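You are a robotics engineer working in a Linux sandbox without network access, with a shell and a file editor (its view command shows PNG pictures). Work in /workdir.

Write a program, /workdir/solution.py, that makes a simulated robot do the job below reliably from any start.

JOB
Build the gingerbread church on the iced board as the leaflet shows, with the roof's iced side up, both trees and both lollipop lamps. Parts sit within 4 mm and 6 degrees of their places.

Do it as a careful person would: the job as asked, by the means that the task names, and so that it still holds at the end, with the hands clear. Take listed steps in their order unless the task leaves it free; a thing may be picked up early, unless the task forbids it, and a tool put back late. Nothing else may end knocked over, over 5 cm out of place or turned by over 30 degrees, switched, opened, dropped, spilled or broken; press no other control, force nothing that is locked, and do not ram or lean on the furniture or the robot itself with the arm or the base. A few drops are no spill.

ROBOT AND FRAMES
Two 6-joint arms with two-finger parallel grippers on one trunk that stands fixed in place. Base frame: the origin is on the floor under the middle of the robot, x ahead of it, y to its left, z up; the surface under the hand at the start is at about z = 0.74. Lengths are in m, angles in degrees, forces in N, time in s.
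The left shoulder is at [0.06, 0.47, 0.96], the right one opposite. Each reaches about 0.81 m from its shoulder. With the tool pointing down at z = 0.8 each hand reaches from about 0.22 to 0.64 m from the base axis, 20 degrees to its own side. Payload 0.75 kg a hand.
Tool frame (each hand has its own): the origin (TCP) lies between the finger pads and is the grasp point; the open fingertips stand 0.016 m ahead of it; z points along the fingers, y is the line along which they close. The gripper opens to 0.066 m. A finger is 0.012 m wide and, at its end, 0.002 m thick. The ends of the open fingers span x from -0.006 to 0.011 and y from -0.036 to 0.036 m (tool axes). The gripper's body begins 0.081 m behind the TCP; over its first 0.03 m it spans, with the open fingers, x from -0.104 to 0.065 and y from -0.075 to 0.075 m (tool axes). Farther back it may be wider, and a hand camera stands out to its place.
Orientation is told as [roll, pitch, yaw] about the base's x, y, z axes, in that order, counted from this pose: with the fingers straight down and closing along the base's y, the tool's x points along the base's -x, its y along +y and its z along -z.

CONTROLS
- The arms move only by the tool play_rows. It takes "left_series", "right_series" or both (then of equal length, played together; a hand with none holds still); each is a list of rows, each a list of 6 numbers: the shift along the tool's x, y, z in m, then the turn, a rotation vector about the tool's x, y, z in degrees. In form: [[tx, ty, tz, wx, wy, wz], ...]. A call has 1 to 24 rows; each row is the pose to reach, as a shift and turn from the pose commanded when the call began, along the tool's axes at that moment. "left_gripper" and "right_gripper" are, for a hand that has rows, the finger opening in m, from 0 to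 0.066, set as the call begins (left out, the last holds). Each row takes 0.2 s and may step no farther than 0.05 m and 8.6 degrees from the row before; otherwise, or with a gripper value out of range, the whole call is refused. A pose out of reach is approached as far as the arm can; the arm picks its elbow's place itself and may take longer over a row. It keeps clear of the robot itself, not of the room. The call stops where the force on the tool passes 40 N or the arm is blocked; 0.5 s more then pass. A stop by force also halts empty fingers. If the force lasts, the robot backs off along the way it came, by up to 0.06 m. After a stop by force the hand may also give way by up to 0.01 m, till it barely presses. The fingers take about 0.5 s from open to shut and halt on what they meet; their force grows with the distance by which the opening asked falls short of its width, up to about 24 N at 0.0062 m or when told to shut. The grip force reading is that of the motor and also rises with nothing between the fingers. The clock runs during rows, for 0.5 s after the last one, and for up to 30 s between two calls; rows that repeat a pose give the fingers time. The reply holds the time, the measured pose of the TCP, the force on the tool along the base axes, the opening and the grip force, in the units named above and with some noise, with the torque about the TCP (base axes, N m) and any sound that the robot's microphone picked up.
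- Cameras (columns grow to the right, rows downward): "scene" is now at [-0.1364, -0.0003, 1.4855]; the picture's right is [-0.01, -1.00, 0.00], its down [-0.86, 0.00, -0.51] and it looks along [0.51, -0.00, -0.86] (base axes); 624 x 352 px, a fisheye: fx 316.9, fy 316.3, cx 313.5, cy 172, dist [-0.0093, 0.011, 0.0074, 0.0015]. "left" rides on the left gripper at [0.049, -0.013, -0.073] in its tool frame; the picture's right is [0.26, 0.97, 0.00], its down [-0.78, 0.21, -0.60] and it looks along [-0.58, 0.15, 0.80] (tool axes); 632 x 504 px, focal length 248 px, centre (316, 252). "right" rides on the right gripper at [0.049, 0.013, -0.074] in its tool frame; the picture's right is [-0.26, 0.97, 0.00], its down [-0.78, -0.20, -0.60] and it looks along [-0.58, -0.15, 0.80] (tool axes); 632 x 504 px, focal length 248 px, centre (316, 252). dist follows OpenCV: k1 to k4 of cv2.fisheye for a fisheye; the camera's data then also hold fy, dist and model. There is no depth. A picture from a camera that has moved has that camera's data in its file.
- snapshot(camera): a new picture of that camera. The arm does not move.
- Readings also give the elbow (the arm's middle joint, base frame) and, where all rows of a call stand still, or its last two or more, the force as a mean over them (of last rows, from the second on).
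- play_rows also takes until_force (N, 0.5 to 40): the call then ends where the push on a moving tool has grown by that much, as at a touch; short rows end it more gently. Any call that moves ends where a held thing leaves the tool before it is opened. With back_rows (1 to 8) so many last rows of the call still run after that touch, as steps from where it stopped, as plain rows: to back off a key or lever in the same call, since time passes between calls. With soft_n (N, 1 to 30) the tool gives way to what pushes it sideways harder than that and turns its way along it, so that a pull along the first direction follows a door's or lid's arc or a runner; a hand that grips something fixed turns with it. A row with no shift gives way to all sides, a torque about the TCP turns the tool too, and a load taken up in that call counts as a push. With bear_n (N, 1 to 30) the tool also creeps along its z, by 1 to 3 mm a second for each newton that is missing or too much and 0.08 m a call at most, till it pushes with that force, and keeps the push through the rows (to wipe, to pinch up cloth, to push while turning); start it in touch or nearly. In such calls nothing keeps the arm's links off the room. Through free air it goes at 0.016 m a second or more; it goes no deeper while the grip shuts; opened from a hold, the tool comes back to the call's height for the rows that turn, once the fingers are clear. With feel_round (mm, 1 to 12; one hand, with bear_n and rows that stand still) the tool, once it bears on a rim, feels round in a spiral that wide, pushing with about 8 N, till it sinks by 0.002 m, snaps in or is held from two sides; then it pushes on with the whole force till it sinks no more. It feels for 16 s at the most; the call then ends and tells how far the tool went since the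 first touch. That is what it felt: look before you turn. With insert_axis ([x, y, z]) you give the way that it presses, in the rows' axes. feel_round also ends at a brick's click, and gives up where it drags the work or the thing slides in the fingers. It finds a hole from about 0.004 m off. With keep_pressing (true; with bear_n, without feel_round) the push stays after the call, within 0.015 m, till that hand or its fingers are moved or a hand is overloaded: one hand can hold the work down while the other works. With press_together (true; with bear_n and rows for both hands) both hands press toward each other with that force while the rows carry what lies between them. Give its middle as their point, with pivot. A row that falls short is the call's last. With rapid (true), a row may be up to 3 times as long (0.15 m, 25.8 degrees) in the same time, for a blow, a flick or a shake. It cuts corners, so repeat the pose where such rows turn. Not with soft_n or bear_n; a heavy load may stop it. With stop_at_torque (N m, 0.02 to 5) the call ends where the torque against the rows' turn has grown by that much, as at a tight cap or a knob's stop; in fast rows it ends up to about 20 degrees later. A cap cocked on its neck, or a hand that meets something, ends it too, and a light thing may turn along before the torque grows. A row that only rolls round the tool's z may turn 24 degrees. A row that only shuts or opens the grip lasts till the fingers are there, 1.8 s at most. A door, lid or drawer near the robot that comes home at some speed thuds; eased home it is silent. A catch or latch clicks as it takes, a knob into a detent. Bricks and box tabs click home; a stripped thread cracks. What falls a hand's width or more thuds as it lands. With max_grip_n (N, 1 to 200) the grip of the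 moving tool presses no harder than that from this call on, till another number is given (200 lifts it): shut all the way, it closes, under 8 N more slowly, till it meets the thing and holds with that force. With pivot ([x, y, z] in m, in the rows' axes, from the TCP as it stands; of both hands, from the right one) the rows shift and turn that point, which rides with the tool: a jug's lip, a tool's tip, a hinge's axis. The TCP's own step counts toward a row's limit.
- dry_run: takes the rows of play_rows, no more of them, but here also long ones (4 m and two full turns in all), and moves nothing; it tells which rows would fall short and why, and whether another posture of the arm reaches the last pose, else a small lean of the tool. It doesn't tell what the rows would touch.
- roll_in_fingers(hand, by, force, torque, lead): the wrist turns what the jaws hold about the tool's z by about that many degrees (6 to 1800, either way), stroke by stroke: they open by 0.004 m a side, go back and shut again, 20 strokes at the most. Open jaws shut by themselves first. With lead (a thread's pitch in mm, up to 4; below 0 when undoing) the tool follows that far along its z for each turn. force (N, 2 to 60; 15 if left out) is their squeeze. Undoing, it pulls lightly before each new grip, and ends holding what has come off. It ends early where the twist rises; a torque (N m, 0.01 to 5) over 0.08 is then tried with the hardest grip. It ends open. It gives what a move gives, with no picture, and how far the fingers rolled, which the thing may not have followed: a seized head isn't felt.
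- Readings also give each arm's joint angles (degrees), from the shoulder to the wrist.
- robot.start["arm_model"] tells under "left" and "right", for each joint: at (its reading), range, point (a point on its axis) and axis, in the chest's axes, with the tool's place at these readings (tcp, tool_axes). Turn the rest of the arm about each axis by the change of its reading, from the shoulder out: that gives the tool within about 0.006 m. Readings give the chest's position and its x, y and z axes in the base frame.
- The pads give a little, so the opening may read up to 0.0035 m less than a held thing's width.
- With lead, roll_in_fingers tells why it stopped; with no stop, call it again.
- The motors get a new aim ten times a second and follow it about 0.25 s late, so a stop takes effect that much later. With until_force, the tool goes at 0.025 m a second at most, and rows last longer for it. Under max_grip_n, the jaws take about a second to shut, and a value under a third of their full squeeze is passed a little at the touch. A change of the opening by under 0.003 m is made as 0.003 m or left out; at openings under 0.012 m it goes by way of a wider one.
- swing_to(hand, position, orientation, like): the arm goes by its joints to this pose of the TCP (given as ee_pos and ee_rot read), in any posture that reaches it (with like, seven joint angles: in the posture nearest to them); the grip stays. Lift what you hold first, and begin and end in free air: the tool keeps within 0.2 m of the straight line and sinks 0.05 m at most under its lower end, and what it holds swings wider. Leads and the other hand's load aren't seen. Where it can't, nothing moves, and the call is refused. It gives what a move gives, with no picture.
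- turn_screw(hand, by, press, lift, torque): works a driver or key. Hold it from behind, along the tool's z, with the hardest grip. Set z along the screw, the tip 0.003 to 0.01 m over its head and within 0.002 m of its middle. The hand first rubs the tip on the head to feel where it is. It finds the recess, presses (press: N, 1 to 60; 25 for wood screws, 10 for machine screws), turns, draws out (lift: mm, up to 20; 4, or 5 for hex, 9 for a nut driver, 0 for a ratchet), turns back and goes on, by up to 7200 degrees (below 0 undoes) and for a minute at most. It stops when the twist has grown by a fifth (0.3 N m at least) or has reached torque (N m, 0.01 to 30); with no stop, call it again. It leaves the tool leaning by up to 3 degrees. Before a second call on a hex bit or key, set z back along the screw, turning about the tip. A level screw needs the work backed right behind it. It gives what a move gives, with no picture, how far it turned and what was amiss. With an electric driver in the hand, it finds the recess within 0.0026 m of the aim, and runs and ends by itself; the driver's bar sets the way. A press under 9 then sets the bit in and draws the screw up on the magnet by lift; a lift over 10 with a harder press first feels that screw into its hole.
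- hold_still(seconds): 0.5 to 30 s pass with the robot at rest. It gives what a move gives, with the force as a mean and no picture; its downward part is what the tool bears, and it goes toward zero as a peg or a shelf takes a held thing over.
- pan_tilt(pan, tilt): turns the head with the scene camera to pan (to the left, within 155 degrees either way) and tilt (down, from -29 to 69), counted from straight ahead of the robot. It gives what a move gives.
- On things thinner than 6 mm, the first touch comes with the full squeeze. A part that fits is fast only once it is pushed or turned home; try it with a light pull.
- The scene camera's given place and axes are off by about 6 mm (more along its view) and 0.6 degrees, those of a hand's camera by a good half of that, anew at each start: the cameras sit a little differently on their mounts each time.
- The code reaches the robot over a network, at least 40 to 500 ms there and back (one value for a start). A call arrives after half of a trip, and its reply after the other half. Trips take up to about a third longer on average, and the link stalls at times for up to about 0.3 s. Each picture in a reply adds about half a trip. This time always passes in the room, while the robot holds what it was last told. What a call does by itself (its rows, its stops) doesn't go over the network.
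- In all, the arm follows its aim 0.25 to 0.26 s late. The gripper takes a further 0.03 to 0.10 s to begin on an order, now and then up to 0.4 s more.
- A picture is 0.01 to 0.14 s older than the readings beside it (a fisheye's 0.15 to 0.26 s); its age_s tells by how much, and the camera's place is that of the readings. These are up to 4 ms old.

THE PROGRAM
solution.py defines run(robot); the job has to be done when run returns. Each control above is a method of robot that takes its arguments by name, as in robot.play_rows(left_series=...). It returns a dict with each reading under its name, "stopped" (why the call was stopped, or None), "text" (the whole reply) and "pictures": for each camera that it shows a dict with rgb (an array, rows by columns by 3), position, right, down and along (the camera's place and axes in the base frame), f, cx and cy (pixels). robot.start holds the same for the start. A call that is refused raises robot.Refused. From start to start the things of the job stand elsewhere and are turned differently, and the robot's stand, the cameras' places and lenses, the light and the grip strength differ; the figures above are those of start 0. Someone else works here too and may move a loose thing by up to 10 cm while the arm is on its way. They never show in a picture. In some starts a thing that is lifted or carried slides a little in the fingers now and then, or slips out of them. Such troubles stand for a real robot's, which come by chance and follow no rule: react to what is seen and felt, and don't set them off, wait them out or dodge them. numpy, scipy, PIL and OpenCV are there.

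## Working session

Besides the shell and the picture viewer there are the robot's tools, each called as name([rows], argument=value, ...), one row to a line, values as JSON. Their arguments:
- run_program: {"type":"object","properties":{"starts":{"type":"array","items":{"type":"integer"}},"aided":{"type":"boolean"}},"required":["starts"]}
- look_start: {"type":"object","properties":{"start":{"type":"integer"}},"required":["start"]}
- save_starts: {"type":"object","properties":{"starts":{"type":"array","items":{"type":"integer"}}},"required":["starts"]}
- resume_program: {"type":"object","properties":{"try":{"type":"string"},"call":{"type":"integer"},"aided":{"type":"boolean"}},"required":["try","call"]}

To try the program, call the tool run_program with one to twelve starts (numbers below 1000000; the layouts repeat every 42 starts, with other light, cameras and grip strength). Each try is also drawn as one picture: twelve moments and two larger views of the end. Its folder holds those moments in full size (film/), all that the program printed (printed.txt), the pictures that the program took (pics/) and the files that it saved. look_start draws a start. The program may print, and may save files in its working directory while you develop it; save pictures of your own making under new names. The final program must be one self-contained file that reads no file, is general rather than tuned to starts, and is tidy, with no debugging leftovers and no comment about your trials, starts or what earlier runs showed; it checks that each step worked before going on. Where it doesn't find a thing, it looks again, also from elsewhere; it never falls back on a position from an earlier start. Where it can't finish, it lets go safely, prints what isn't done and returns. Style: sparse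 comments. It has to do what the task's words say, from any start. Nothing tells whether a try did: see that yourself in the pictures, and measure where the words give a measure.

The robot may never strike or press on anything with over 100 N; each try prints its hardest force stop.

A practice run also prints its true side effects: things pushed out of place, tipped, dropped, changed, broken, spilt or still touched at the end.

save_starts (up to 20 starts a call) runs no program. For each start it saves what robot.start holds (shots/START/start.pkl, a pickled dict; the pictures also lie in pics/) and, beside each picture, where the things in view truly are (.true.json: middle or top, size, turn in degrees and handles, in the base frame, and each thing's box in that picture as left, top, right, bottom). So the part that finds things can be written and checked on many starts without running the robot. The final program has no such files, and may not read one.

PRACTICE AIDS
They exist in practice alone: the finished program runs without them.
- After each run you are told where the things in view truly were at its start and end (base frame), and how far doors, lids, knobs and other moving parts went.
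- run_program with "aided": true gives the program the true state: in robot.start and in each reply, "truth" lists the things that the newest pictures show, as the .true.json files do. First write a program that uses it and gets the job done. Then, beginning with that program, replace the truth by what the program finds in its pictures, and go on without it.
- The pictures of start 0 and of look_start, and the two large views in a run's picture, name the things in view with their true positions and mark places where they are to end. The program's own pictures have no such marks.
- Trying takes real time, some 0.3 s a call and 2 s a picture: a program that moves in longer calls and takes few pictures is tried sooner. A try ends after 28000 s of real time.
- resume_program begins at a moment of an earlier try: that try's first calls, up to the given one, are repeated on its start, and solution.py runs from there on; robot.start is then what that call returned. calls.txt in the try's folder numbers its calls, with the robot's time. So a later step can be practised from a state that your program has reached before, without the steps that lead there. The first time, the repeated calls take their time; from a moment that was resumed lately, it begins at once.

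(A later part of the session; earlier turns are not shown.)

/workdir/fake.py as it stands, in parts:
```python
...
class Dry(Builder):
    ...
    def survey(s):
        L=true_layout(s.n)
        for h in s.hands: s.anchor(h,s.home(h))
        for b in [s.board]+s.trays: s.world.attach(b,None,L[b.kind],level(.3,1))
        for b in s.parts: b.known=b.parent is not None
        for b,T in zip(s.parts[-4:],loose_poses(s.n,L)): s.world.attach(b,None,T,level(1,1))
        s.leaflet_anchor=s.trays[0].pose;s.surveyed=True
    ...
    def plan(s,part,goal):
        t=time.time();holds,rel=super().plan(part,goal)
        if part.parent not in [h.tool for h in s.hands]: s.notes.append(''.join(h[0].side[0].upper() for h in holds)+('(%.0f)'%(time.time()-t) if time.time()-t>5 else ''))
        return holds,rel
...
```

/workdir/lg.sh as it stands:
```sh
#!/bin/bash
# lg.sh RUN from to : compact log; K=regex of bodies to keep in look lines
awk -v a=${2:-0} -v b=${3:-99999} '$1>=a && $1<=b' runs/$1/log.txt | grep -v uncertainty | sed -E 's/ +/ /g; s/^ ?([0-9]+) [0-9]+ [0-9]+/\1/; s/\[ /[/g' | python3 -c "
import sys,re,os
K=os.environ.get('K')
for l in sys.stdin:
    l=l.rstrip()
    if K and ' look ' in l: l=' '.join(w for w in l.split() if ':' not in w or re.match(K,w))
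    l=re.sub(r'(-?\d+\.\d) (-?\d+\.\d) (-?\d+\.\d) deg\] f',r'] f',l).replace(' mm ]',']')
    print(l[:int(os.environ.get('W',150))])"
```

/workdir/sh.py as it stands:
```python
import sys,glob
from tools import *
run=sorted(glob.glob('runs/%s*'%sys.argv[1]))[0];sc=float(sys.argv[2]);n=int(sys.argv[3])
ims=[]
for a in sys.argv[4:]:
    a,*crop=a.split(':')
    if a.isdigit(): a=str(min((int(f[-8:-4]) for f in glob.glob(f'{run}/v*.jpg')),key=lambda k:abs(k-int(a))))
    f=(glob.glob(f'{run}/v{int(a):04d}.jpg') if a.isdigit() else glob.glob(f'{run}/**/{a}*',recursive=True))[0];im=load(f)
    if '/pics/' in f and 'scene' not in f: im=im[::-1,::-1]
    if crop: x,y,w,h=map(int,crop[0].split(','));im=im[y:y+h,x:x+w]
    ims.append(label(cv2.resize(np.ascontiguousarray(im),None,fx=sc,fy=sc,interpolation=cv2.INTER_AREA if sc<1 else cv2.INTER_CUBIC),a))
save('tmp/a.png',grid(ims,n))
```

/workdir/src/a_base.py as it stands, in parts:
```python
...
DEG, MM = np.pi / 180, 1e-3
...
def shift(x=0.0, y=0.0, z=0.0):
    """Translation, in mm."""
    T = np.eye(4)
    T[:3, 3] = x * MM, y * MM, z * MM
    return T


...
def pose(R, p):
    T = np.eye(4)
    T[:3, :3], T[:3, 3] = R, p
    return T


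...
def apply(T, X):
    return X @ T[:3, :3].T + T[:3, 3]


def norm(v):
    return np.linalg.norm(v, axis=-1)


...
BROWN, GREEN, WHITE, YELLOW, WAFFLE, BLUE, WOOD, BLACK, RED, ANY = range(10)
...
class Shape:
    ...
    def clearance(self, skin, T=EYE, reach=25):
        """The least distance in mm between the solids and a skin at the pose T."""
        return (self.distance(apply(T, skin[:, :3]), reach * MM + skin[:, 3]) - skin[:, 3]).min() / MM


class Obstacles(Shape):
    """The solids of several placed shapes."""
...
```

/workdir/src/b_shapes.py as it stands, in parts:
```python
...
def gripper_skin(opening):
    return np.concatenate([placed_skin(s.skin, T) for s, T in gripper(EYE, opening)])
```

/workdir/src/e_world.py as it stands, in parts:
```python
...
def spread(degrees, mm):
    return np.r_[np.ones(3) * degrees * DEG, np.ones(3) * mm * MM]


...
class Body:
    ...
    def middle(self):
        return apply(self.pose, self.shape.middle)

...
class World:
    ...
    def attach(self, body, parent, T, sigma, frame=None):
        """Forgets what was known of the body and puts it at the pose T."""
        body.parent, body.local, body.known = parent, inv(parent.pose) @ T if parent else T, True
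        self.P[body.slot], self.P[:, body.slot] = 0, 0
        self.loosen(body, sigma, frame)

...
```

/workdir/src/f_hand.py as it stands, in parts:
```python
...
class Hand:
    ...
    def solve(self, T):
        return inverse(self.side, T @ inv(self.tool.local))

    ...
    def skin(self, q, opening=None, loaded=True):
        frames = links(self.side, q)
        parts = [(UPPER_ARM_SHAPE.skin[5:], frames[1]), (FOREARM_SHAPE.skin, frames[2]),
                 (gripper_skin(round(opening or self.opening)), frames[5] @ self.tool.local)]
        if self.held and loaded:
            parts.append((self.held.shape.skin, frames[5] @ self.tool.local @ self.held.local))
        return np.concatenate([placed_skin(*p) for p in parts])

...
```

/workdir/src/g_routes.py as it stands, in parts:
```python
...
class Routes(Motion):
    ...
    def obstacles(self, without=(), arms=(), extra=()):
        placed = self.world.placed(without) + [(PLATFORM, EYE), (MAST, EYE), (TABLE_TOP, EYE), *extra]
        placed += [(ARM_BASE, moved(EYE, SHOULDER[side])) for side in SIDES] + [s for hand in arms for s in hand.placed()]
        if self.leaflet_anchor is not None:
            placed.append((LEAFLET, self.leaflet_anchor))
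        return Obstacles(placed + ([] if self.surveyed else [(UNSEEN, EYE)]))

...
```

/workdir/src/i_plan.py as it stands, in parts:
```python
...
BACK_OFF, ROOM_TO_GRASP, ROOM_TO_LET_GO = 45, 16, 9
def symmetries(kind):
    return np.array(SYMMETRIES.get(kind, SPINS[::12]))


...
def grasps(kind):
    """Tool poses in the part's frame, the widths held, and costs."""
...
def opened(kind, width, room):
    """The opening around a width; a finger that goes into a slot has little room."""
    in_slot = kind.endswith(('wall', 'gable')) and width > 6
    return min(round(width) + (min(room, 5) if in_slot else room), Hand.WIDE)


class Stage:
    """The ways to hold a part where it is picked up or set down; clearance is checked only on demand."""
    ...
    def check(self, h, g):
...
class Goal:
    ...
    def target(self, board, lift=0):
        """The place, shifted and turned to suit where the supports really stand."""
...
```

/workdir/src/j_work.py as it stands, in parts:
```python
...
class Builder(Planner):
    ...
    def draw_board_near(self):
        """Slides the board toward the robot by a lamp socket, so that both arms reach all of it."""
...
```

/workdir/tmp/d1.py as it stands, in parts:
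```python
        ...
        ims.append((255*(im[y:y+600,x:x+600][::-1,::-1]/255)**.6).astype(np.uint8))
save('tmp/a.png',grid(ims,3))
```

run_program(starts=[1,35,3,7,12,19,24,30], aided=true)

```text
start 1: the program ran to its end; ended at 1110 s after 389 calls; force stops 0; side effects: none; picture: runs/037_start1/film.png
truly, at the start (base frame, m): iced cake board middle [0.439, 0.123, 0.751], turned -90.0 degrees; gingerbread gable middle [0.51, 0.53, 0.804], turned 0.0 degrees; nave wall middle [0.51, 0.396, 0.781], turned 0.0 degrees; roof panel middle [0.34, 0.53, 0.785], turned 0.0 degrees; tower wall middle [0.545, -0.066, 0.81], turned 0.0 degrees; tower wall middle [0.544, -0.2, 0.81], turned 0.0 degrees; cookie tree half middle [0.43, -0.066, 0.779], turned 0.0 degrees; cookie tree half middle [0.429, -0.2, 0.785], turned 0.0 degrees; lollipop middle [0.439, 0.579, 0.749], turned 52.0 degrees; gingerbread gable middle [0.51, 0.464, 0.804], turned 0.0 degrees; nave wall middle [0.51, 0.33, 0.781], turned 0.0 degrees; roof panel middle [0.34, 0.464, 0.785], turned 0.0 degrees; tower wall middle [0.545, -0.132, 0.81], turned 0.0 degrees; tower wall middle [0.544, -0.266, 0.81], turned 0.0 degrees; cookie tree half middle [0.43, -0.132, 0.779], turned 0.0 degrees; cookie tree half middle [0.429, -0.266, 0.785], turned 0.0 degrees
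truly, at the end (base frame, m): iced cake board middle [0.361, 0.123, 0.751], turned -90.0 degrees; gingerbread gable middle [0.51, 0.53, 0.804], turned 0.0 degrees; nave wall middle [0.51, 0.396, 0.781], turned 0.0 degrees; roof panel middle [0.34, 0.53, 0.785], turned 0.0 degrees; tower wall middle [0.391, 0.177, 0.812], turned -178.0 degrees; tower wall middle [0.41, 0.198, 0.812], turned -90.0 degrees; cookie tree half middle [0.43, -0.066, 0.779], turned 0.0 degrees; cookie tree half middle [0.429, -0.2, 0.785], turned 0.0 degrees; gingerbread gable middle [0.51, 0.464, 0.804], turned 0.0 degrees; nave wall middle [0.51, 0.33, 0.781], turned 0.0 degrees; roof panel middle [0.34, 0.464, 0.785], turned 0.0 degrees; tower wall middle [0.39, 0.217, 0.812], turned -179.0 degrees; tower wall middle [0.371, 0.196, 0.812], turned -90.0 degrees; cookie tree half middle [0.43, -0.132, 0.779], turned 0.0 degrees; cookie tree half middle [0.429, -0.266, 0.785], turned 0.0 degrees; lollipop middle [0.333, 0.364, 0.757], turned 77.0 degrees
Trying again: things do not look as expected around the held upper tower wall
calls 389 real 977 s cpu 136

start 35: the program ran to its end; ended at 658 s after 266 calls; force stops 0; side effects: none; picture: runs/037_start35/film.png
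truly, at the start (base frame, m): iced cake board middle [0.409, 0.14, 0.751], turned -90.0 degrees; gingerbread gable middle [0.46, 0.53, 0.804], turned 0.0 degrees; nave wall middle [0.46, 0.396, 0.781], turned 0.0 degrees; roof panel middle [0.29, 0.53, 0.785], turned 0.0 degrees; tower wall middle [0.482, -0.058, 0.81], turned -1.0 degrees; tower wall middle [0.481, -0.192, 0.81], turned -1.0 degrees; cookie tree half middle [0.367, -0.057, 0.779], turned -1.0 degrees; cookie tree half middle [0.366, -0.191, 0.785], turned -1.0 degrees; lollipop middle [0.25, 0.33, 0.782], turned -90.0 degrees; gingerbread gable middle [0.46, 0.464, 0.804], turned 0.0 degrees; nave wall middle [0.46, 0.33, 0.781], turned 0.0 degrees; roof panel middle [0.29, 0.464, 0.785], turned 0.0 degrees; tower wall middle [0.481, -0.124, 0.81], turned -1.0 degrees; tower wall middle [0.48, -0.258, 0.81], turned -1.0 degrees; cookie tree half middle [0.366, -0.123, 0.779], turned -1.0 degrees; cookie tree half middle [0.365, -0.257, 0.785], turned -1.0 degrees
truly, at the end (base frame, m): iced cake board middle [0.352, 0.14, 0.751], turned -90.0 degrees; gingerbread gable middle [0.46, 0.53, 0.804], turned 0.0 degrees; nave wall middle [0.46, 0.396, 0.781], turned 0.0 degrees; roof panel middle [0.29, 0.53, 0.785], turned 0.0 degrees; tower wall middle [0.382, 0.195, 0.812], turned 0.0 degrees; tower wall middle [0.401, 0.214, 0.812], turned 90.0 degrees; cookie tree half middle [0.367, -0.057, 0.779], turned -1.0 degrees; cookie tree half middle [0.366, -0.191, 0.785], turned -1.0 degrees; lollipop middle [0.25, 0.33, 0.782], turned -90.0 degrees; gingerbread gable middle [0.46, 0.464, 0.804], turned 0.0 degrees; nave wall middle [0.46, 0.33, 0.781], turned 0.0 degrees; roof panel middle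 [0.29, 0.464, 0.785], turned 0.0 degrees; tower wall middle [0.382, 0.235, 0.812], turned 179.0 degrees; tower wall middle [0.361, 0.215, 0.812], turned -89.0 degrees; cookie tree half middle [0.366, -0.123, 0.779], turned -1.0 degrees; cookie tree half middle [0.365, -0.257, 0.785], turned -1.0 degrees
calls 266 real 710 s cpu 108

start 3: the program ran to its end; ended at 693 s after 278 calls; force stops 0; side effects: none; picture: runs/037_start3/film.png
truly, at the start (base frame, m): iced cake board middle [0.405, 0.03, 0.751], turned -90.0 degrees; gingerbread gable middle [0.46, 0.43, 0.804], turned 0.0 degrees; nave wall middle [0.46, 0.296, 0.781], turned 0.0 degrees; roof panel middle [0.29, 0.43, 0.785], turned 0.0 degrees; tower wall middle [0.506, -0.162, 0.81], turned 5.0 degrees; tower wall middle [0.517, -0.296, 0.81], turned 5.0 degrees; cookie tree half middle [0.391, -0.172, 0.779], turned 5.0 degrees; cookie tree half middle [0.402, -0.306, 0.785], turned 5.0 degrees; lollipop middle [0.267, 0.218, 0.757], turned -19.0 degrees; gingerbread gable middle [0.46, 0.364, 0.804], turned 0.0 degrees; nave wall middle [0.46, 0.23, 0.781], turned 0.0 degrees; roof panel middle [0.29, 0.364, 0.785], turned 0.0 degrees; tower wall middle [0.511, -0.228, 0.81], turned 5.0 degrees; tower wall middle [0.523, -0.362, 0.81], turned 5.0 degrees; cookie tree half middle [0.397, -0.238, 0.779], turned 5.0 degrees; cookie tree half middle [0.408, -0.371, 0.785], turned 5.0 degrees
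truly, at the end (base frame, m): iced cake board middle [0.342, 0.034, 0.751], turned -90.0 degrees; gingerbread gable middle [0.46, 0.43, 0.804], turned 0.0 degrees; nave wall middle [0.46, 0.296, 0.781], turned 0.0 degrees; roof panel middle [0.29, 0.43, 0.785], turned 0.0 degrees; tower wall middle [0.371, 0.09, 0.812], turned 0.0 degrees; tower wall middle [0.392, 0.111, 0.812], turned 89.0 degrees; cookie tree half middle [0.391, -0.172, 0.779], turned 5.0 degrees; cookie tree half middle [0.402, -0.306, 0.785], turned 5.0 degrees; lollipop middle [0.267, 0.218, 0.757], turned -19.0 degrees; gingerbread gable middle [0.46, 0.364, 0.804], turned 0.0 degrees; nave wall middle [0.46, 0.23, 0.781], turned 0.0 degrees; roof panel middle [0.29, 0.364, 0.785], turned 0.0 degrees; tower wall middle [0.372, 0.13, 0.812], turned -180.0 degrees; tower wall middle [0.352, 0.11, 0.812], turned 89.0 degrees; cookie tree half middle [0.397, -0.238, 0.779], turned 5.0 degrees; cookie tree half middle [0.408, -0.371, 0.785], turned 5.0 degrees
calls 278 real 697 s cpu 113

start 7: the program ran to its end; ended at 686 s after 269 calls; force stops 0; side effects: none; picture: runs/037_start7/film.png
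truly, at the start (base frame, m): iced cake board middle [0.405, 0.13, 0.751], turned -90.0 degrees; gingerbread gable middle [0.46, 0.53, 0.804], turned 0.0 degrees; nave wall middle [0.46, 0.396, 0.781], turned 0.0 degrees; roof panel middle [0.29, 0.53, 0.785], turned 0.0 degrees; tower wall middle [0.492, -0.068, 0.81], turned 4.0 degrees; tower wall middle [0.502, -0.202, 0.81], turned 4.0 degrees; cookie tree half middle [0.377, -0.076, 0.779], turned 4.0 degrees; cookie tree half middle [0.387, -0.21, 0.785], turned 4.0 degrees; lollipop middle [0.282, 0.341, 0.757], turned 164.0 degrees; gingerbread gable middle [0.46, 0.464, 0.804], turned 0.0 degrees; nave wall middle [0.46, 0.33, 0.781], turned 0.0 degrees; roof panel middle [0.29, 0.464, 0.785], turned 0.0 degrees; tower wall middle [0.497, -0.134, 0.81], turned 4.0 degrees; tower wall middle [0.507, -0.267, 0.81], turned 4.0 degrees; cookie tree half middle [0.382, -0.142, 0.779], turned 4.0 degrees; cookie tree half middle [0.392, -0.276, 0.785], turned 4.0 degrees
truly, at the end (base frame, m): iced cake board middle [0.353, 0.131, 0.751], turned -90.0 degrees; gingerbread gable middle [0.46, 0.53, 0.804], turned 0.0 degrees; nave wall middle [0.46, 0.396, 0.781], turned 0.0 degrees; roof panel middle [0.29, 0.53, 0.785], turned 0.0 degrees; tower wall middle [0.384, 0.185, 0.812], turned -180.0 degrees; tower wall middle [0.404, 0.206, 0.812], turned -90.0 degrees; cookie tree half middle [0.377, -0.077, 0.779], turned 4.0 degrees; cookie tree half middle [0.387, -0.21, 0.785], turned 4.0 degrees; lollipop middle [0.282, 0.341, 0.757], turned 164.0 degrees; gingerbread gable middle [0.46, 0.464, 0.804], turned 0.0 degrees; nave wall middle [0.46, 0.33, 0.781], turned 0.0 degrees; roof panel middle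 [0.29, 0.464, 0.785], turned 0.0 degrees; tower wall middle [0.384, 0.225, 0.812], turned -180.0 degrees; tower wall middle [0.365, 0.204, 0.812], turned -90.0 degrees; cookie tree half middle [0.382, -0.142, 0.779], turned 4.0 degrees; cookie tree half middle [0.392, -0.276, 0.785], turned 4.0 degrees
calls 269 real 710 s cpu 103

start 12: the program ran to its end; ended at 634 s after 254 calls; force stops 0; side effects: none; picture: runs/037_start12/film.png
truly, at the start (base frame, m): iced cake board middle [0.405, 0.13, 0.751], turned -90.0 degrees; gingerbread gable middle [0.46, 0.53, 0.804], turned 0.0 degrees; nave wall middle [0.46, 0.396, 0.781], turned 0.0 degrees; roof panel middle [0.29, 0.53, 0.785], turned 0.0 degrees; tower wall middle [0.467, -0.072, 0.81], turned 0.0 degrees; tower wall middle [0.467, -0.206, 0.81], turned 0.0 degrees; cookie tree half middle [0.352, -0.072, 0.779], turned 0.0 degrees; cookie tree half middle [0.352, -0.206, 0.785], turned 0.0 degrees; lollipop middle [0.297, 0.302, 0.75], turned -1.0 degrees; gingerbread gable middle [0.46, 0.464, 0.804], turned 0.0 degrees; nave wall middle [0.46, 0.33, 0.781], turned 0.0 degrees; roof panel middle [0.29, 0.464, 0.785], turned 0.0 degrees; tower wall middle [0.467, -0.138, 0.81], turned 0.0 degrees; tower wall middle [0.467, -0.272, 0.81], turned 0.0 degrees; cookie tree half middle [0.352, -0.138, 0.779], turned 0.0 degrees; cookie tree half middle [0.352, -0.272, 0.785], turned 0.0 degrees
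truly, at the end (base frame, m): iced cake board middle [0.357, 0.13, 0.751], turned -90.0 degrees; gingerbread gable middle [0.46, 0.53, 0.804], turned 0.0 degrees; nave wall middle [0.46, 0.396, 0.781], turned 0.0 degrees; roof panel middle [0.29, 0.53, 0.785], turned 0.0 degrees; tower wall middle [0.388, 0.184, 0.812], turned 0.0 degrees; tower wall middle [0.409, 0.204, 0.812], turned 90.0 degrees; cookie tree half middle [0.352, -0.072, 0.779], turned 0.0 degrees; cookie tree half middle [0.352, -0.206, 0.785], turned 0.0 degrees; lollipop middle [0.294, 0.304, 0.751], turned -3.0 degrees; gingerbread gable middle [0.46, 0.464, 0.804], turned 0.0 degrees; nave wall middle [0.46, 0.33, 0.781], turned 0.0 degrees; roof panel middle [0.29, 0.464, 0.785], turned 0.0 degrees; tower wall middle [0.388, 0.224, 0.812], turned 180.0 degrees; tower wall middle [0.369, 0.203, 0.812], turned 89.0 degrees; cookie tree half middle [0.352, -0.138, 0.779], turned 0.0 degrees; cookie tree half middle [0.352, -0.272, 0.785], turned 0.0 degrees
calls 254 real 651 s cpu 101

start 19: the program ran to its end; ended at 817 s after 297 calls; force stops 0; side effects: none; picture: runs/037_start19/film.png
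truly, at the start (base frame, m): iced cake board middle [0.421, 0.118, 0.751], turned -177.0 degrees; gingerbread gable middle [0.46, 0.53, 0.804], turned 0.0 degrees; nave wall middle [0.46, 0.396, 0.781], turned 0.0 degrees; roof panel middle [0.29, 0.53, 0.785], turned 0.0 degrees; tower wall middle [0.511, -0.063, 0.81], turned 0.0 degrees; tower wall middle [0.511, -0.197, 0.81], turned 0.0 degrees; cookie tree half middle [0.396, -0.062, 0.779], turned 0.0 degrees; cookie tree half middle [0.396, -0.196, 0.785], turned 0.0 degrees; lollipop middle [0.275, 0.368, 0.757], turned 87.0 degrees; gingerbread gable middle [0.46, 0.464, 0.804], turned 0.0 degrees; nave wall middle [0.46, 0.33, 0.781], turned 0.0 degrees; roof panel middle [0.29, 0.464, 0.785], turned 0.0 degrees; tower wall middle [0.511, -0.129, 0.81], turned 0.0 degrees; tower wall middle [0.511, -0.263, 0.81], turned 0.0 degrees; cookie tree half middle [0.396, -0.128, 0.779], turned 0.0 degrees; cookie tree half middle [0.396, -0.262, 0.785], turned 0.0 degrees
truly, at the end (base frame, m): iced cake board middle [0.355, 0.119, 0.751], turned -177.0 degrees; gingerbread gable middle [0.46, 0.53, 0.804], turned 0.0 degrees; nave wall middle [0.46, 0.396, 0.781], turned 0.0 degrees; roof panel middle [0.29, 0.53, 0.785], turned 0.0 degrees; tower wall middle [0.412, 0.091, 0.812], turned 93.0 degrees; tower wall middle [0.433, 0.072, 0.812], turned -178.0 degrees; cookie tree half middle [0.396, -0.062, 0.779], turned 0.0 degrees; cookie tree half middle [0.396, -0.196, 0.785], turned 0.0 degrees; lollipop middle [0.275, 0.368, 0.757], turned 87.0 degrees; gingerbread gable middle [0.46, 0.464, 0.804], turned 0.0 degrees; nave wall middle [0.46, 0.33, 0.781], turned 0.0 degrees; roof panel middle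 [0.29, 0.464, 0.785], turned 0.0 degrees; tower wall middle [0.451, 0.094, 0.812], turned 93.0 degrees; tower wall middle [0.43, 0.113, 0.812], turned -177.0 degrees; cookie tree half middle [0.396, -0.128, 0.779], turned 0.0 degrees; cookie tree half middle [0.396, -0.262, 0.785], turned 0.0 degrees
calls 297 real 787 s cpu 117

start 24: the program ran to its end; ended at 706 s after 282 calls; force stops 0; side effects: none; picture: runs/037_start24/film.png
truly, at the start (base frame, m): iced cake board middle [0.455, 0.08, 0.751], turned -90.0 degrees; gingerbread gable middle [0.51, 0.48, 0.804], turned 0.0 degrees; nave wall middle [0.51, 0.346, 0.781], turned 0.0 degrees; roof panel middle [0.34, 0.48, 0.785], turned 0.0 degrees; tower wall middle [0.559, -0.119, 0.81], turned 2.0 degrees; tower wall middle [0.565, -0.253, 0.81], turned 2.0 degrees; cookie tree half middle [0.444, -0.124, 0.779], turned 2.0 degrees; cookie tree half middle [0.45, -0.258, 0.785], turned 2.0 degrees; lollipop middle [0.394, 0.282, 0.757], turned 125.0 degrees; gingerbread gable middle [0.51, 0.414, 0.804], turned 0.0 degrees; nave wall middle [0.51, 0.28, 0.781], turned 0.0 degrees; roof panel middle [0.34, 0.414, 0.785], turned 0.0 degrees; tower wall middle [0.562, -0.185, 0.81], turned 2.0 degrees; tower wall middle [0.567, -0.319, 0.81], turned 2.0 degrees; cookie tree half middle [0.447, -0.19, 0.779], turned 2.0 degrees; cookie tree half middle [0.452, -0.324, 0.785], turned 2.0 degrees
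truly, at the end (base frame, m): iced cake board middle [0.36, 0.081, 0.751], turned -90.0 degrees; gingerbread gable middle [0.51, 0.48, 0.804], turned 0.0 degrees; nave wall middle [0.51, 0.346, 0.781], turned 0.0 degrees; roof panel middle [0.34, 0.48, 0.785], turned 0.0 degrees; tower wall middle [0.39, 0.136, 0.812], turned -180.0 degrees; tower wall middle [0.412, 0.155, 0.812], turned 90.0 degrees; cookie tree half middle [0.444, -0.124, 0.779], turned 2.0 degrees; cookie tree half middle [0.45, -0.258, 0.785], turned 2.0 degrees; lollipop middle [0.394, 0.282, 0.757], turned 125.0 degrees; gingerbread gable middle [0.51, 0.414, 0.804], turned 0.0 degrees; nave wall middle [0.51, 0.28, 0.781], turned 0.0 degrees; roof panel middle [0.34, 0.414, 0.785], turned 0.0 degrees; tower wall middle [0.39, 0.175, 0.812], turned -180.0 degrees; tower wall middle [0.371, 0.156, 0.812], turned 90.0 degrees; cookie tree half middle [0.447, -0.19, 0.779], turned 2.0 degrees; cookie tree half middle [0.452, -0.324, 0.785], turned 2.0 degrees
calls 282 real 709 s cpu 100

start 30: the program ran to its end; ended at 365 s after 137 calls; force stops 0; side effects: none; picture: runs/037_start30/film.png
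truly, at the start (base frame, m): iced cake board middle [0.405, 0.08, 0.751], turned -90.0 degrees; gingerbread gable middle [0.46, 0.48, 0.804], turned 0.0 degrees; nave wall middle [0.46, 0.346, 0.781], turned 0.0 degrees; roof panel middle [0.29, 0.48, 0.785], turned 0.0 degrees; tower wall middle [0.481, -0.111, 0.81], turned 7.0 degrees; tower wall middle [0.497, -0.244, 0.81], turned 7.0 degrees; cookie tree half middle [0.367, -0.125, 0.779], turned 7.0 degrees; cookie tree half middle [0.383, -0.258, 0.785], turned 7.0 degrees; lollipop middle [0.287, 0.284, 0.754], turned -142.0 degrees; gingerbread gable middle [0.46, 0.414, 0.804], turned 0.0 degrees; nave wall middle [0.46, 0.28, 0.781], turned 0.0 degrees; roof panel middle [0.29, 0.414, 0.785], turned 0.0 degrees; tower wall middle [0.489, -0.177, 0.81], turned 7.0 degrees; tower wall middle [0.505, -0.31, 0.81], turned 7.0 degrees; cookie tree half middle [0.375, -0.19, 0.779], turned 7.0 degrees; cookie tree half middle [0.391, -0.324, 0.785], turned 7.0 degrees
truly, at the end (base frame, m): iced cake board middle [0.352, 0.081, 0.751], turned -90.0 degrees; gingerbread gable middle [0.46, 0.48, 0.804], turned 0.0 degrees; nave wall middle [0.46, 0.346, 0.781], turned 0.0 degrees; roof panel middle [0.29, 0.48, 0.785], turned 0.0 degrees; tower wall middle [0.382, 0.135, 0.812], turned -180.0 degrees; tower wall middle [0.497, -0.245, 0.81], turned 7.0 degrees; cookie tree half middle [0.367, -0.125, 0.779], turned 7.0 degrees; cookie tree half middle [0.383, -0.258, 0.785], turned 7.0 degrees; lollipop middle [0.287, 0.284, 0.754], turned -142.0 degrees; gingerbread gable middle [0.46, 0.414, 0.804], turned 0.0 degrees; nave wall middle [0.46, 0.28, 0.781], turned 0.0 degrees; roof panel middle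 [0.29, 0.414, 0.785], turned 0.0 degrees; tower wall middle [0.467, 0.094, 0.757], turned 134.0 degrees; tower wall middle [0.505, -0.31, 0.81], turned 7.0 degrees; cookie tree half middle [0.375, -0.191, 0.779], turned 7.0 degrees; cookie tree half middle [0.391, -0.324, 0.785], turned 7.0 degrees
Trying again: no free way for the right arm
Trying again: no free way for the right arm
Trying again: no free way for the right arm
Trying again: no free way for the right arm
Trying again: no free way for the right arm
Trying again: no free way for the right arm
Trying again: no free way for the right arm
Giving up: the lower tower wall could not be put in its place
Not done: lower tower wall is not in its place.
Not done: upper tower wall is not in its place.
Not done: upper tower wall is not in its place.
Not done: roof panel is not in its place.
Not done: roof panel is not in its place.
Not done: cap is not in its place.
Not done: candy cane is not in its place.
Not done: spire is not in its place.
Not done: cross is not in its place.
Not done: lower tree half is not in its place.
Not done: lower tree half is not in its place.
Not done: upper tree half is not in its place.
Not done: upper tree half is not in its place.
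Not done: lollipop is not in its place.
Not done: lollipop is not in its place.
calls 137 real 428 s cpu 71
```

```bash
cd /workdir; python3 ve.py 037; for s in 1 35 3 7 12 19 24 30; do echo -n "$s: "; grep " peck \| placed " runs/037_start$s/log.txt | awk '{if ($4=="placed") printf "| "; else printf "%s%s ", $(NF-1)~/^[0-9]/?$(NF-1):$(NF-2), ($0~/CAUGHT/)?"X":""}'; echo; done; K='lotowa|uptowa' W=160 ./lg.sh 037_start30 84 140; cat tmp/lol.txt
```

```text
lower tower wall   n  18  lateral median 0.58 p75 0.82 p90 1.06  z mean 0.3 sd 0.4  by views [(1, 4, 0.52), (2, 14, 0.74)]
placed             n  29  lateral median 0.43 p75 0.78 p90 0.97  z mean -0.0 sd 0.2  by views []
upper tower wall   n  22  lateral median 0.60 p75 1.05 p90 1.37  z mean -0.1 sd 0.4  by views [(2, 22, 0.82)]
1: 8 | 8 | 125X 125 62 0X | 125 62 0X 125 62 0X | 
35: 8 | 8 | 125 62 0X | 125X 125 62 0X | 
3: 8 | 8 | 125 62 0X | 125X 125 62 0X | 
7: 8 | 8 | 125 62 0X | 125 62 0 | 
12: 8 | 8 | 125X 125 62 0X | 125 62 0X | 
19: 8 | 8X 8X 8 | 125X 125 62 0X | 125 62 0X | 
24: 8 | 8 | 125X 125 62 0X | 125 62 0X | 
30: 8 | 
84 line l off [0.1 -1.0 1.3] f [-0.3 -0.3 1.9] part [1.8 0.5 12.3 mm 0.2 -0.4 -0.0 deg]
85 line l off [-0.6 0.5 0.5] f [-0.2 0. 0.4] part [1.1 -0.2 19.8 mm 0.2 -0.3 -0.2 deg]
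86 line l off [-0.7 2.2 -1.9] f [-1. 2.8 1.6] part [-3.2 -1.5 9.1 mm -0.4 0.5 -0.0 deg]
87 line l off [1.0 -0.5 0.6] f [1.6 -1.9 -0.1] part [-2.5 -0.1 16.7 mm -0.3 0.4 0.2 deg]
88 line l off [0.3 0.2 -0.7] f [0.4 -1.1 1.5] part [-0.1 0.0 10.3 mm -0.1 -0.0 -0.1 deg]
89 sink part [-0.2 -0.6 4.2 mm 0.0 -0.1 -0.1 deg] step 6.2 f [0.8 0. 4. ]
90 sink part [-0.3 -0.5 2.7 mm 0.0 0.0 -0.0 deg] step 1.5 f [0.3 0.4 1.6]
91 sink part [0.5 -0.4 0.9 mm 0.0 -0.1 -0.1 deg] step 1.5 f [1. -0.3 2.1]
92 sink part [0.5 -0.6 -0.2 mm 0.0 -0.1 -0.0 deg] step 1.5 f [0.2 0.2 2.5]
93 sink part [0.3 -0.7 -0.7 mm 0.0 -0.1 -0.0 deg] step 1.5 f [0.9 -0.6 3.8]
94 sink part [0.7 -0.5 -0.8 mm 0.2 -0.1 -0.1 deg] step 1.0 f [-0.3 1.5 4.1]
94 peck lower tower wall 8 through (21.0s)
95 look r lotowa10:76/318 lotowa11:84/27
97 grip l 15 -> 14.6
98 line l off [-1.0 0.0 0.6] f [2.8 -4.2 -3.5]
99 look r lotowa10:76/408 lotowa11:84/30
100 look l lotowa10:76/160
100 placed 4 lower tower wall [0.1 -0.9 -0.2 mm -0.3 -0.2 -0.4 deg] true-est [-1.2 -0.4 -0.3] tilt 0 yaw -180.0
103 checkpoint 103
103 ===== 5 lower tower wall
103 plan r [-27. -0. 57.] dir [0.71 -0. -0.71] > l [0. -0. 113.] dir [-0.26 0. -0.97] release [0.0 0.0 0.0 mm -0.0 -0.0 -180.0 deg]
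106 look r lotowa11:76/277 uptowa12:77/234 uptowa13:79/133
107 grip r 22 -> 21.9
108 line r off [-0.7 -0.8 -1.0] f [-3.6 -3.7 3.6]
109 line r off [-0.6 -1.9 -0.1] f [-3.3 -3.1 3.6]
110 grip r 0 -> 4.3
110 take lower tower wall [-0.7 0.0 -0.4 mm -0.0 -0.3 0.0 deg] (12.0s)
111 line r off [-0.7 0.4 -0.5] f [-0.2 -0.5 -4.5]
111 plan r [-28. -0. 57.] dir [0.7 0. -0.71] > l [0. -0. 113.] dir [-0.26 0. -0.97] release [0.0 0.0 0.0 mm 0.0 0.0 -180.0 deg]
114 look l lotowa10:75/74 lotowa11:83/277
114 measure_held lower tower wall in hand [-29.0 -0.0 56.0 mm -164.5 0.2 -72.2 deg] true-est [-1.9 0.8 0.2] tilt 25 yaw 8.0 (7.3s)
118 look l lotowa10:80/88 lotowa11:71/248
119 grip l 22 -> 21.9
120 line l off [-0.0 0.7 1.1] f [3.1 -8.5 2.2]
121 line l off [-0.1 0.8 1.4] f [-0.9 -0.1 3.4]
122 grip l 0 -> 3.6
122 take lower tower wall [0.2 0.0 1.1 mm -0.0 0.1 -0.0 deg] (19.5s)
124 grip r 22 -> 21.6
125 line r off [0.4 -0.7 1.0] f [0.3 9.8 -2.5]
125 FAILED in carry no free way for the right arm
128 line l off [-1.2 1.7 -1.9] f [-2.9 4.4 1.4]
128 lose lower tower wall
130 grip l 22.0 -> 21.6
131 line l off [-0.4 -0.7 2.7] f [-0.2 0.6 -2.3]
134 final 4 lower tower wall [0.1 -1.0 -0.2 mm -0.2 -0.2 -0.3 deg] miss 0.19
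135 truth scene [{'name': 'iced cake board', 'centre': [0.352, 0.081, 0.751], 'size': [0.28, 0.215, 0.023], 'yaw': -90.0, 'tilt': 0, 'foot_top_z': [0.74, 0.763]
136 truth left [{'name': 'iced cake board', 'centre': [0.352, 0.081, 0.751], 'size': [0.28, 0.215, 0.023], 'yaw': -90.0, 'tilt': 0, 'foot_top_z': [0.74, 0.763]}
137 truth right [{'name': 'iced cake board', 'centre': [0.352, 0.081, 0.751], 'size': [0.28, 0.215, 0.023], 'yaw': -90.0, 'tilt': 0, 'foot_top_z': [0.74, 0.763]
137 end [array([1.52, -0.08, 0.37, -3.44, -0.28, 0.63]), array([1.35, -0.32, 0. , -2.57, -1.54, 2.18])]
0 R L L 4s
1 R L LRL 2s
2 R L L 2s
3 R FAIL lollipop [343. 222. 746.] LRL 2s
4 R L L 2s
5 R FAIL lollipop [290. 323. 754.] L 1s
6 R FAIL lollipop [317. 171. 746.] L 3s
7 L L L 2s
8 R L L 3s
9 R LR L 2s
10 L LR FAIL lollipop [322. 318. 746.] 3s
11 R L L 2s
12 L L L 4s
13 R L L 2s
14 R FAIL lollipop [362. 123. 746.] L 4s
15 R L LR 5s
16 R FAIL lollipop [315. 130. 782.] L 26s
17 L LRL FAIL lollipop [247. 407. 754.] 13s
18 RL L L 7s
19 R L L 4s
20 R L LR 17s
21 L LRL L 9s
22 R L L 11s
23 L L LRL(5) 11s
24 R LR L 8s
25 R L L 6s
26 R L L 11s
27 R LRL L 5s
28 R LR(7) FAIL lollipop [347. 222. 746.] 18s
29 R FAIL lollipop [417. 210. 754.] L 11s
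30 R LR LRL 11s
31 R L L 8s
32 R L LRL 4s
33 R L L 6s
34 R L LR 8s
35 L LRL L 2s
36 L L L 4s
37 R L L 2s
38 R FAIL lollipop [418. 297. 754.] FAIL lollipop [380. 308. 754.] 3s
39 L FAIL lollipop [321. 379. 754.] L 4s
40 R FAIL lollipop [345. 276. 754.] L 3s
41 R LR L 3s
```

```bash
cd /workdir && cat > tmp/lol2.py <<'EOF'
import sys; sys.path.insert(0,'/workdir')
from fake import *
ims=[]
for n in map(int,sys.argv[1:]):
    B=Dry(n);B.survey();B.draw_board_near()
    for g in B.goals:
        spare=sorted([p for p in B.parts if p.kind==g.kind and p not in [x.part for x in B.goals]],key=lambda p:norm(p.middle-B.board.middle))
        if g.kind=='lollipop':
            try: B.plan(spare[0],g)
            except Failed as e:
                p=spare[0];im=np.full((400,400,3),255,np.uint8);px=lambda X:((p.middle[[1,0]]-X[...,[1,0]])*1000*1.6+200).astype(np.int32)
                for z,col,b,sol in sorted([(apply(b.pose,s[3])[:,2].max(),s[2],b,s) for b in B.things for s in b.shape.solids],key=lambda x:x[0]):
                    c={BROWN:(30,60,120),GREEN:(0,150,0),WHITE:(230,230,230),YELLOW:(0,220,255),BLUE:(240,200,170),WOOD:(120,170,210),RED:(0,0,220)}.get(col,(100,100,100))
                    h=cv2.convexHull(px(apply(b.pose,sol[3])));cv2.fillConvexPoly(im,h,c);cv2.polylines(im,[h],True,(0,0,0))
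                G,w,c=grasps('lollipop');S=symmetries('lollipop');ob=B.obstacles([p])
                st=Stage(B.hands,p.pose@S,c,G,w,[opened('lollipop',x,ROOM_TO_LET_GO) for x in w],40,ob)
                reach=np.isfinite(st.costs).sum(1)
                for h in range(2):
                    for k in range(len(G)):
                        if np.isfinite(st.costs[h,k]): st.check(h,k)
                pl=Stage(B.hands,g.target(B.board)@g.releases[0][0]@S,c,G,w,[opened('lollipop',x,ROOM_TO_LET_GO) for x in w],g.hover,ob)
                for h in range(2):
                    for k in range(len(G)):
                        if np.isfinite(pl.costs[h,k]): pl.check(h,k)
                cv2.putText(im,'%d z%.0f pick %s place %s'%(n,p.middle[2]*1000,np.isfinite(st.costs).sum(1),np.isfinite(pl.costs).sum(1)),(4,18),0,.55,(200,0,0),2);ims.append(im)
        g.part=spare[0];B.world.attach(g.part,B.board,g.target(B.board),spread(.1,.1))
ims+=[ims[0]*0]*(-len(ims)%4)
cv2.imwrite('tmp/a.png',np.vstack([np.hstack(ims[k:k+4]) for k in range(0,len(ims),4)]))
EOF
python3 tmp/lol2.py 3 5 6 10 14 16 17 28 29 38 39 40
```

```text
(no output)
```

View /workdir/tmp/a.png

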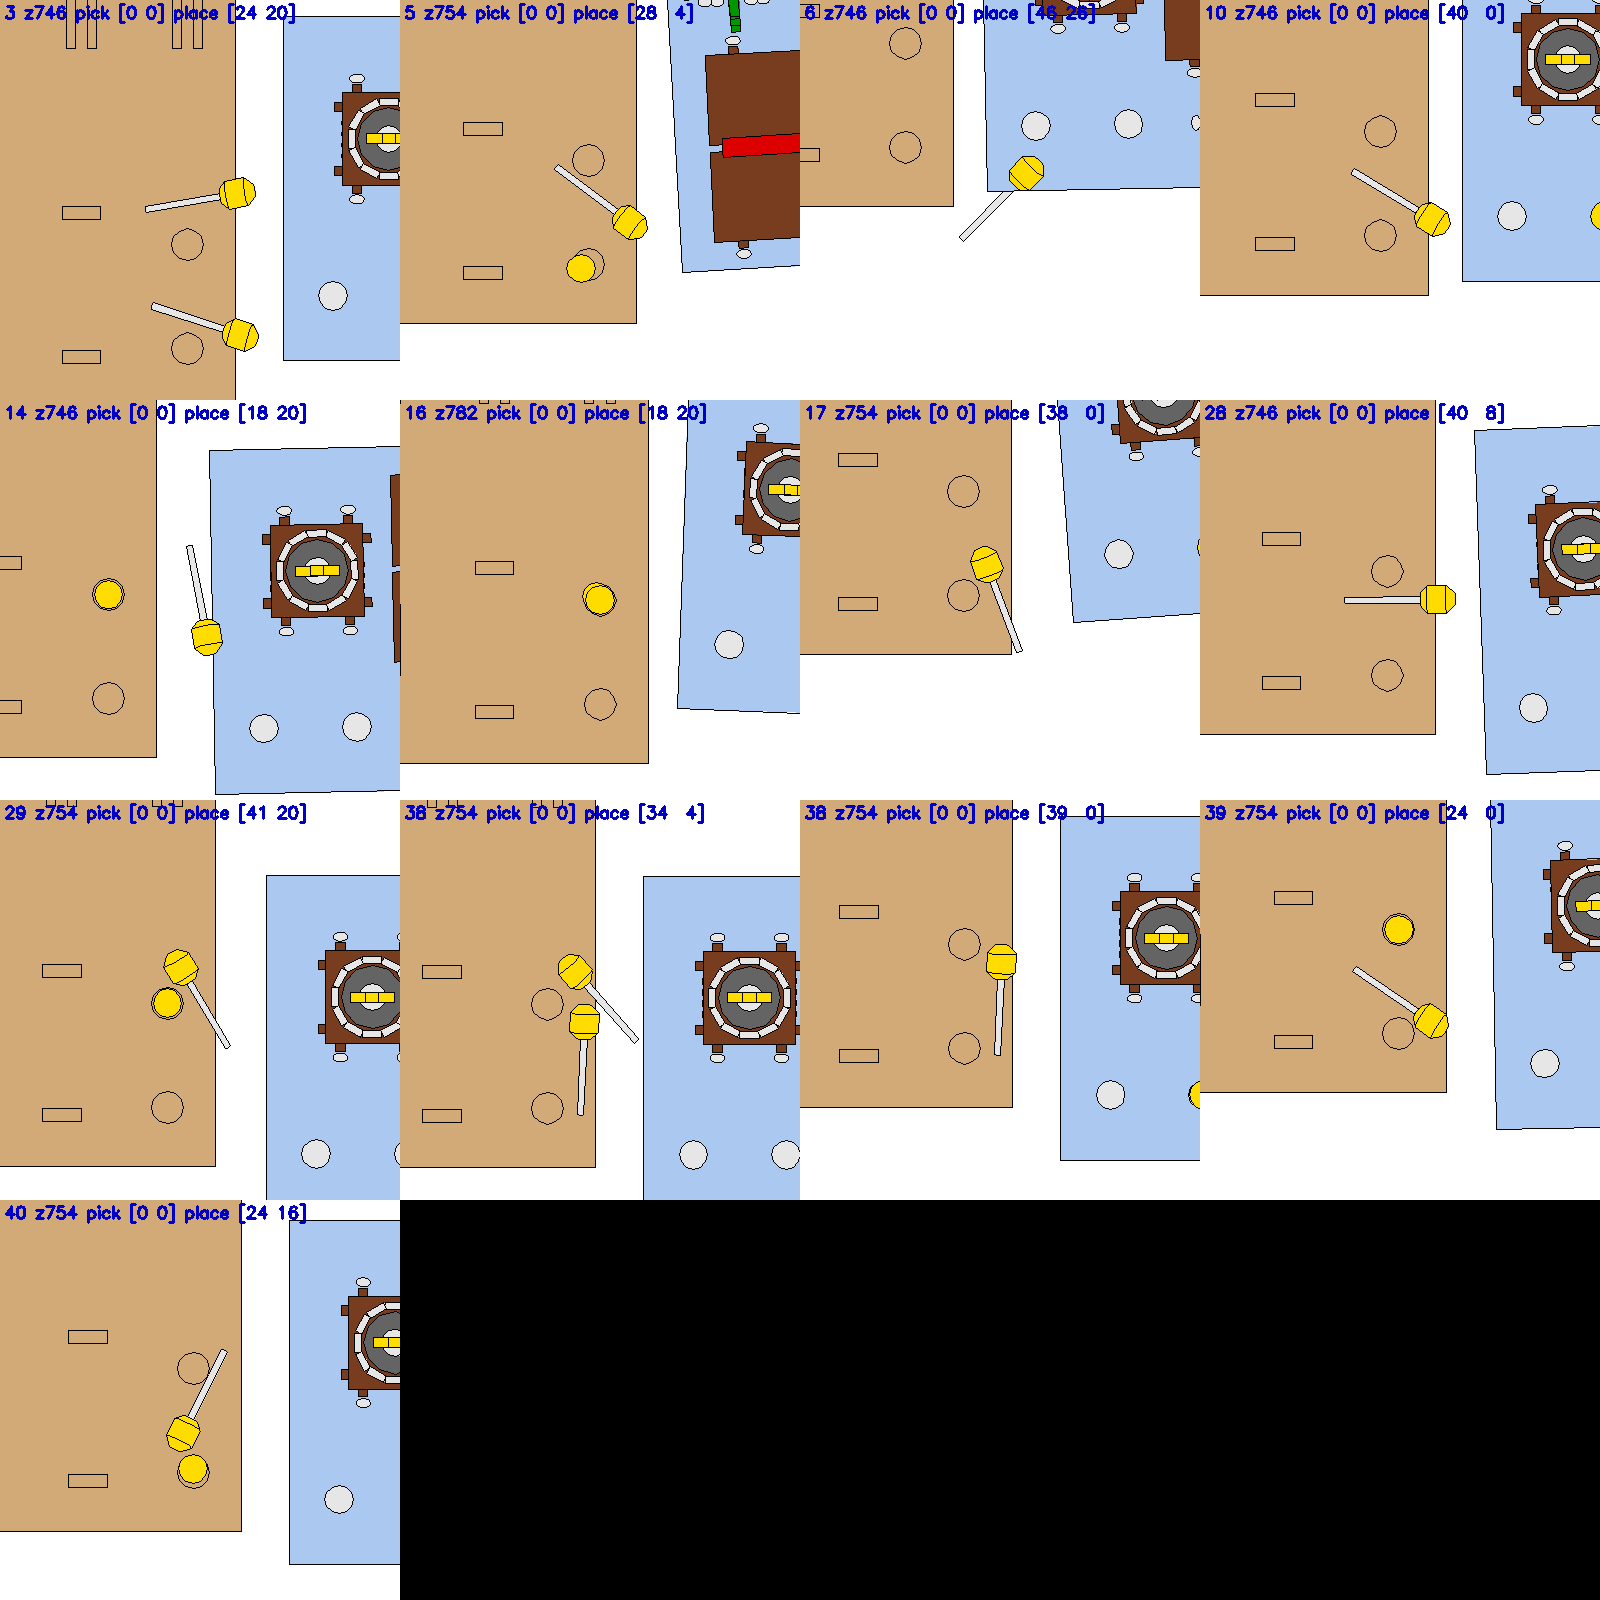

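```bash
cd /workdir && cat > tmp/lol3.py <<'EOF'
import sys; sys.path.insert(0,'/workdir')
from fake import *
G,w,c=grasps('lollipop');S=symmetries('lollipop')
print(len(G),[(h,int((np.abs((G@shift(3))[:,2,3]/MM-h)<13).sum())) for h in (58,28,9)], (w>6).sum())
for n in map(int,sys.argv[1:]):
    B=Dry(n);B.survey();B.draw_board_near()
    for g in B.goals:
        spare=sorted([p for p in B.parts if p.kind==g.kind and p not in [x.part for x in B.goals]],key=lambda p:norm(p.middle-B.board.middle))
        if g.kind=='lollipop':
            try: B.plan(spare[0],g)
            except Failed as e:
                p=spare[0];ob=B.obstacles([p])
                st=Stage(B.hands,p.pose@S,c,G,w,[opened('lollipop',x,ROOM_TO_LET_GO) for x in w],40,ob)
                res=[]
                for h,s,k in np.argwhere(np.isfinite(st.options)):
                    if st.ways[0,s,k,2,2]>-0.3 and p.pose[2,2]<.5: continue
                    r=ob.clearance(gripper_skin(st.openings[k]),st.ways[0,s,k],7)
                    if r>-1.5:
                        hand=B.hands[h];rs=[ob.clearance(hand.skin(q,st.openings[k] if j<3 else w[k],False),reach=7) for j,q in enumerate(hand.solve(st.ways[:,s,k])[0])]
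                        res.append((min(rs),h,k,s,np.round(rs,1)))
                print(n,(p.middle*1000).round(),'reachable',np.isfinite(st.options).sum((1,2)),len(res))
                for r in sorted(res,key=lambda r:-r[0])[:2]:
                    k=r[2];hand=B.hands[r[1]];q=hand.solve(st.ways[:,r[3],k])[0][r[4].argmin()];sk=hand.skin(q,st.openings[k],False)
                    who=min([(Obstacles([(b.shape,b.pose)]).clearance(sk),b.kind) for b in B.things if b is not p])
                    print('    ',r[1],'w',w[k],'at',(G[k,:3,3]/MM).round(),'dir',st.ways[0,r[3],k,:3,2],r[4],who[1],round(who[0],1))
        g.part=spare[0];B.world.attach(g.part,B.board,g.target(B.board),spread(.1,.1))
EOF
python3 tmp/lol3.py 5 16 17 29 38 39 40
```

```text
251 [(58, 76), (28, 114), (9, 106)] 76
5 [290. 323. 754.] reachable [2341    0] 9
     0 w 17.8 at [-12.   0.  54.] dir [-0.54 -0.34 -0.77] [1.  7.  7.  4.  4.6 7. ] left tray 1.0
     0 w 17.8 at [-10.   0.  56.] dir [-0.54 -0.34 -0.77] [0.8 7.  7.  3.2 3.2 7. ] left tray 0.8
16 [315. 130. 782.] reachable [1733  469] 519
     0 w 17.8 at [-7.  0. 69.] dir [ 0.5   0.5  -0.71] [2.2 6.8 7.  0.4 6.5 7. ] lollipop 2.4
     0 w 17.8 at [ 1.  0. 65.] dir [ 0.18  0.18 -0.97] [2.2 3.  7.  0.4 3.1 7. ] lollipop 2.1
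17 [247. 407. 754.] reachable [2204    0] 12
     0 w 4.1 at [-11.   0.  34.] dir [-0.22  0.18 -0.96] [-0.   6.2  7.   3.8  7.   7. ] left tray 0.0
     0 w 17.8 at [ 9.  0. 67.] dir [-0.79 -0.16 -0.58] [-1.2  2.9  7.   0.9  5.4  5.4] left tray -1.2
29 [417. 210. 754.] reachable [1715    0] 13
     0 w 17.8 at [11.  0. 65.] dir [-0.53 -0.31 -0.79] [-0.3  7.   7.   1.6  4.1  1.9] left tray -0.3
     0 w 17.8 at [-9.  0. 67.] dir [-0.22 -0.39 -0.89] [-0.4  4.7  7.   0.7  1.   1.1] left tray -0.4
38 [418. 297. 754.] reachable [1935    0] 8
     0 w 17.8 at [-9.  0. 67.] dir [-0.44 -0.1  -0.89] [-0.3  4.6  7.   4.   7.   7. ] left tray -0.3
     0 w 17.8 at [-11.   0.  64.] dir [-0.27  0.09 -0.96] [-0.4  0.3  4.3  1.7  2.9  7. ] left tray -0.4
38 [380. 308. 754.] reachable [2220    0] 19
     0 w 4.1 at [-12.   0.  43.] dir [ 0.11 -0.26 -0.96] [0.7 7.  7.  7.  7.  7. ] left tray 0.7
     0 w 4.1 at [11.  0. 34.] dir [ 0.38  0.23 -0.89] [-0.   5.5  7.   7.   7.   7. ] left tray -0.0
39 [321. 379. 754.] reachable [2398    0] 1
     0 w 4.1 at [12.  0. 25.] dir [ 0.15 -0.24 -0.96] [-0.6  2.9  7.   1.5  7.   7. ] left tray -0.6
40 [345. 276. 754.] reachable [2187    0] 9
     0 w 17.8 at [11.  0. 52.] dir [-0.44 -0.06 -0.89] [0.4 7.  7.  3.4 3.6 2.7] left tray 0.4
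     0 w 4.1 at [12.  0. 37.] dir [-0.11  0.05 -0.99] [0.  2.6 1.5 1.8 7.  7. ] left tray 0.0
```

```bash
cd /workdir && cat rp.py && python3 sh.py 037_start30 0.5 2 114 118 && ls runs/037_start30 | grep state
```

```text
"""Offline access to a run's pictures with the world of a checkpoint."""
from dev import *
import json
class Still:
    class Refused(Exception): pass
def builder(run,n):
    st=pickle.load(open(f'runs/{run}/state{n:04d}.pkl','rb'));R=Still()
    R.start={**st['start'],'pictures':{c:{**p,'rgb':np.zeros(p['rgb'],np.uint8)} for c,p in st['start']['pictures'].items()}}
    B=Builder(R);W=B.world;W.P=st['P'].copy()
    for b,(parent,local,known) in zip(W.bodies,st['bodies']): b.parent,b.local,b.known=None if parent is None else W.bodies[parent],local,known
    for g,k in zip(B.goals,st['parts']): g.part=None if k is None else W.bodies[k]
    for h,(values,held,q) in zip(B.hands,st['hands']):
        vars(h).update({k:v for k,v in values.items() if np.shape(v)==np.shape(getattr(h,k))});h.held,h.joints.q=None if held is None else W.bodies[held],q
    vars(B).update(st['own']);B.run=run
    calls=[l.split() for l in open(f'runs/{run}/calls.txt')];ids=[int(c[0]) for c in calls if 'snapshot' in c[-1]]
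    B.files=dict(zip(ids,[f for f in sorted(glob.glob(f'runs/{run}/pics/*.json'),key=lambda f:int(os.path.basename(f).split('_')[0])) if '/000_' not in f and 'true' not in f]))
    B.moves=pickle.load(open(f'runs/{run}/moves.pkl','rb'))
    return B
def shot(B,n):
    f=B.files[n];d=json.load(open(f));d['rgb']=load(f[:-4]+'png');side=f[:-5].split('_')[-1];hand=B.hands[SIDES.index(side)]
    for m in B.moves:
        if m[0]<=n: B.hands[SIDES.index(m[1])].joints.q=m[5]
    B.robot.snapshot=lambda camera:{'pictures':{camera:d}}
    return hand
state0047.pkl
state0103.pkl
```

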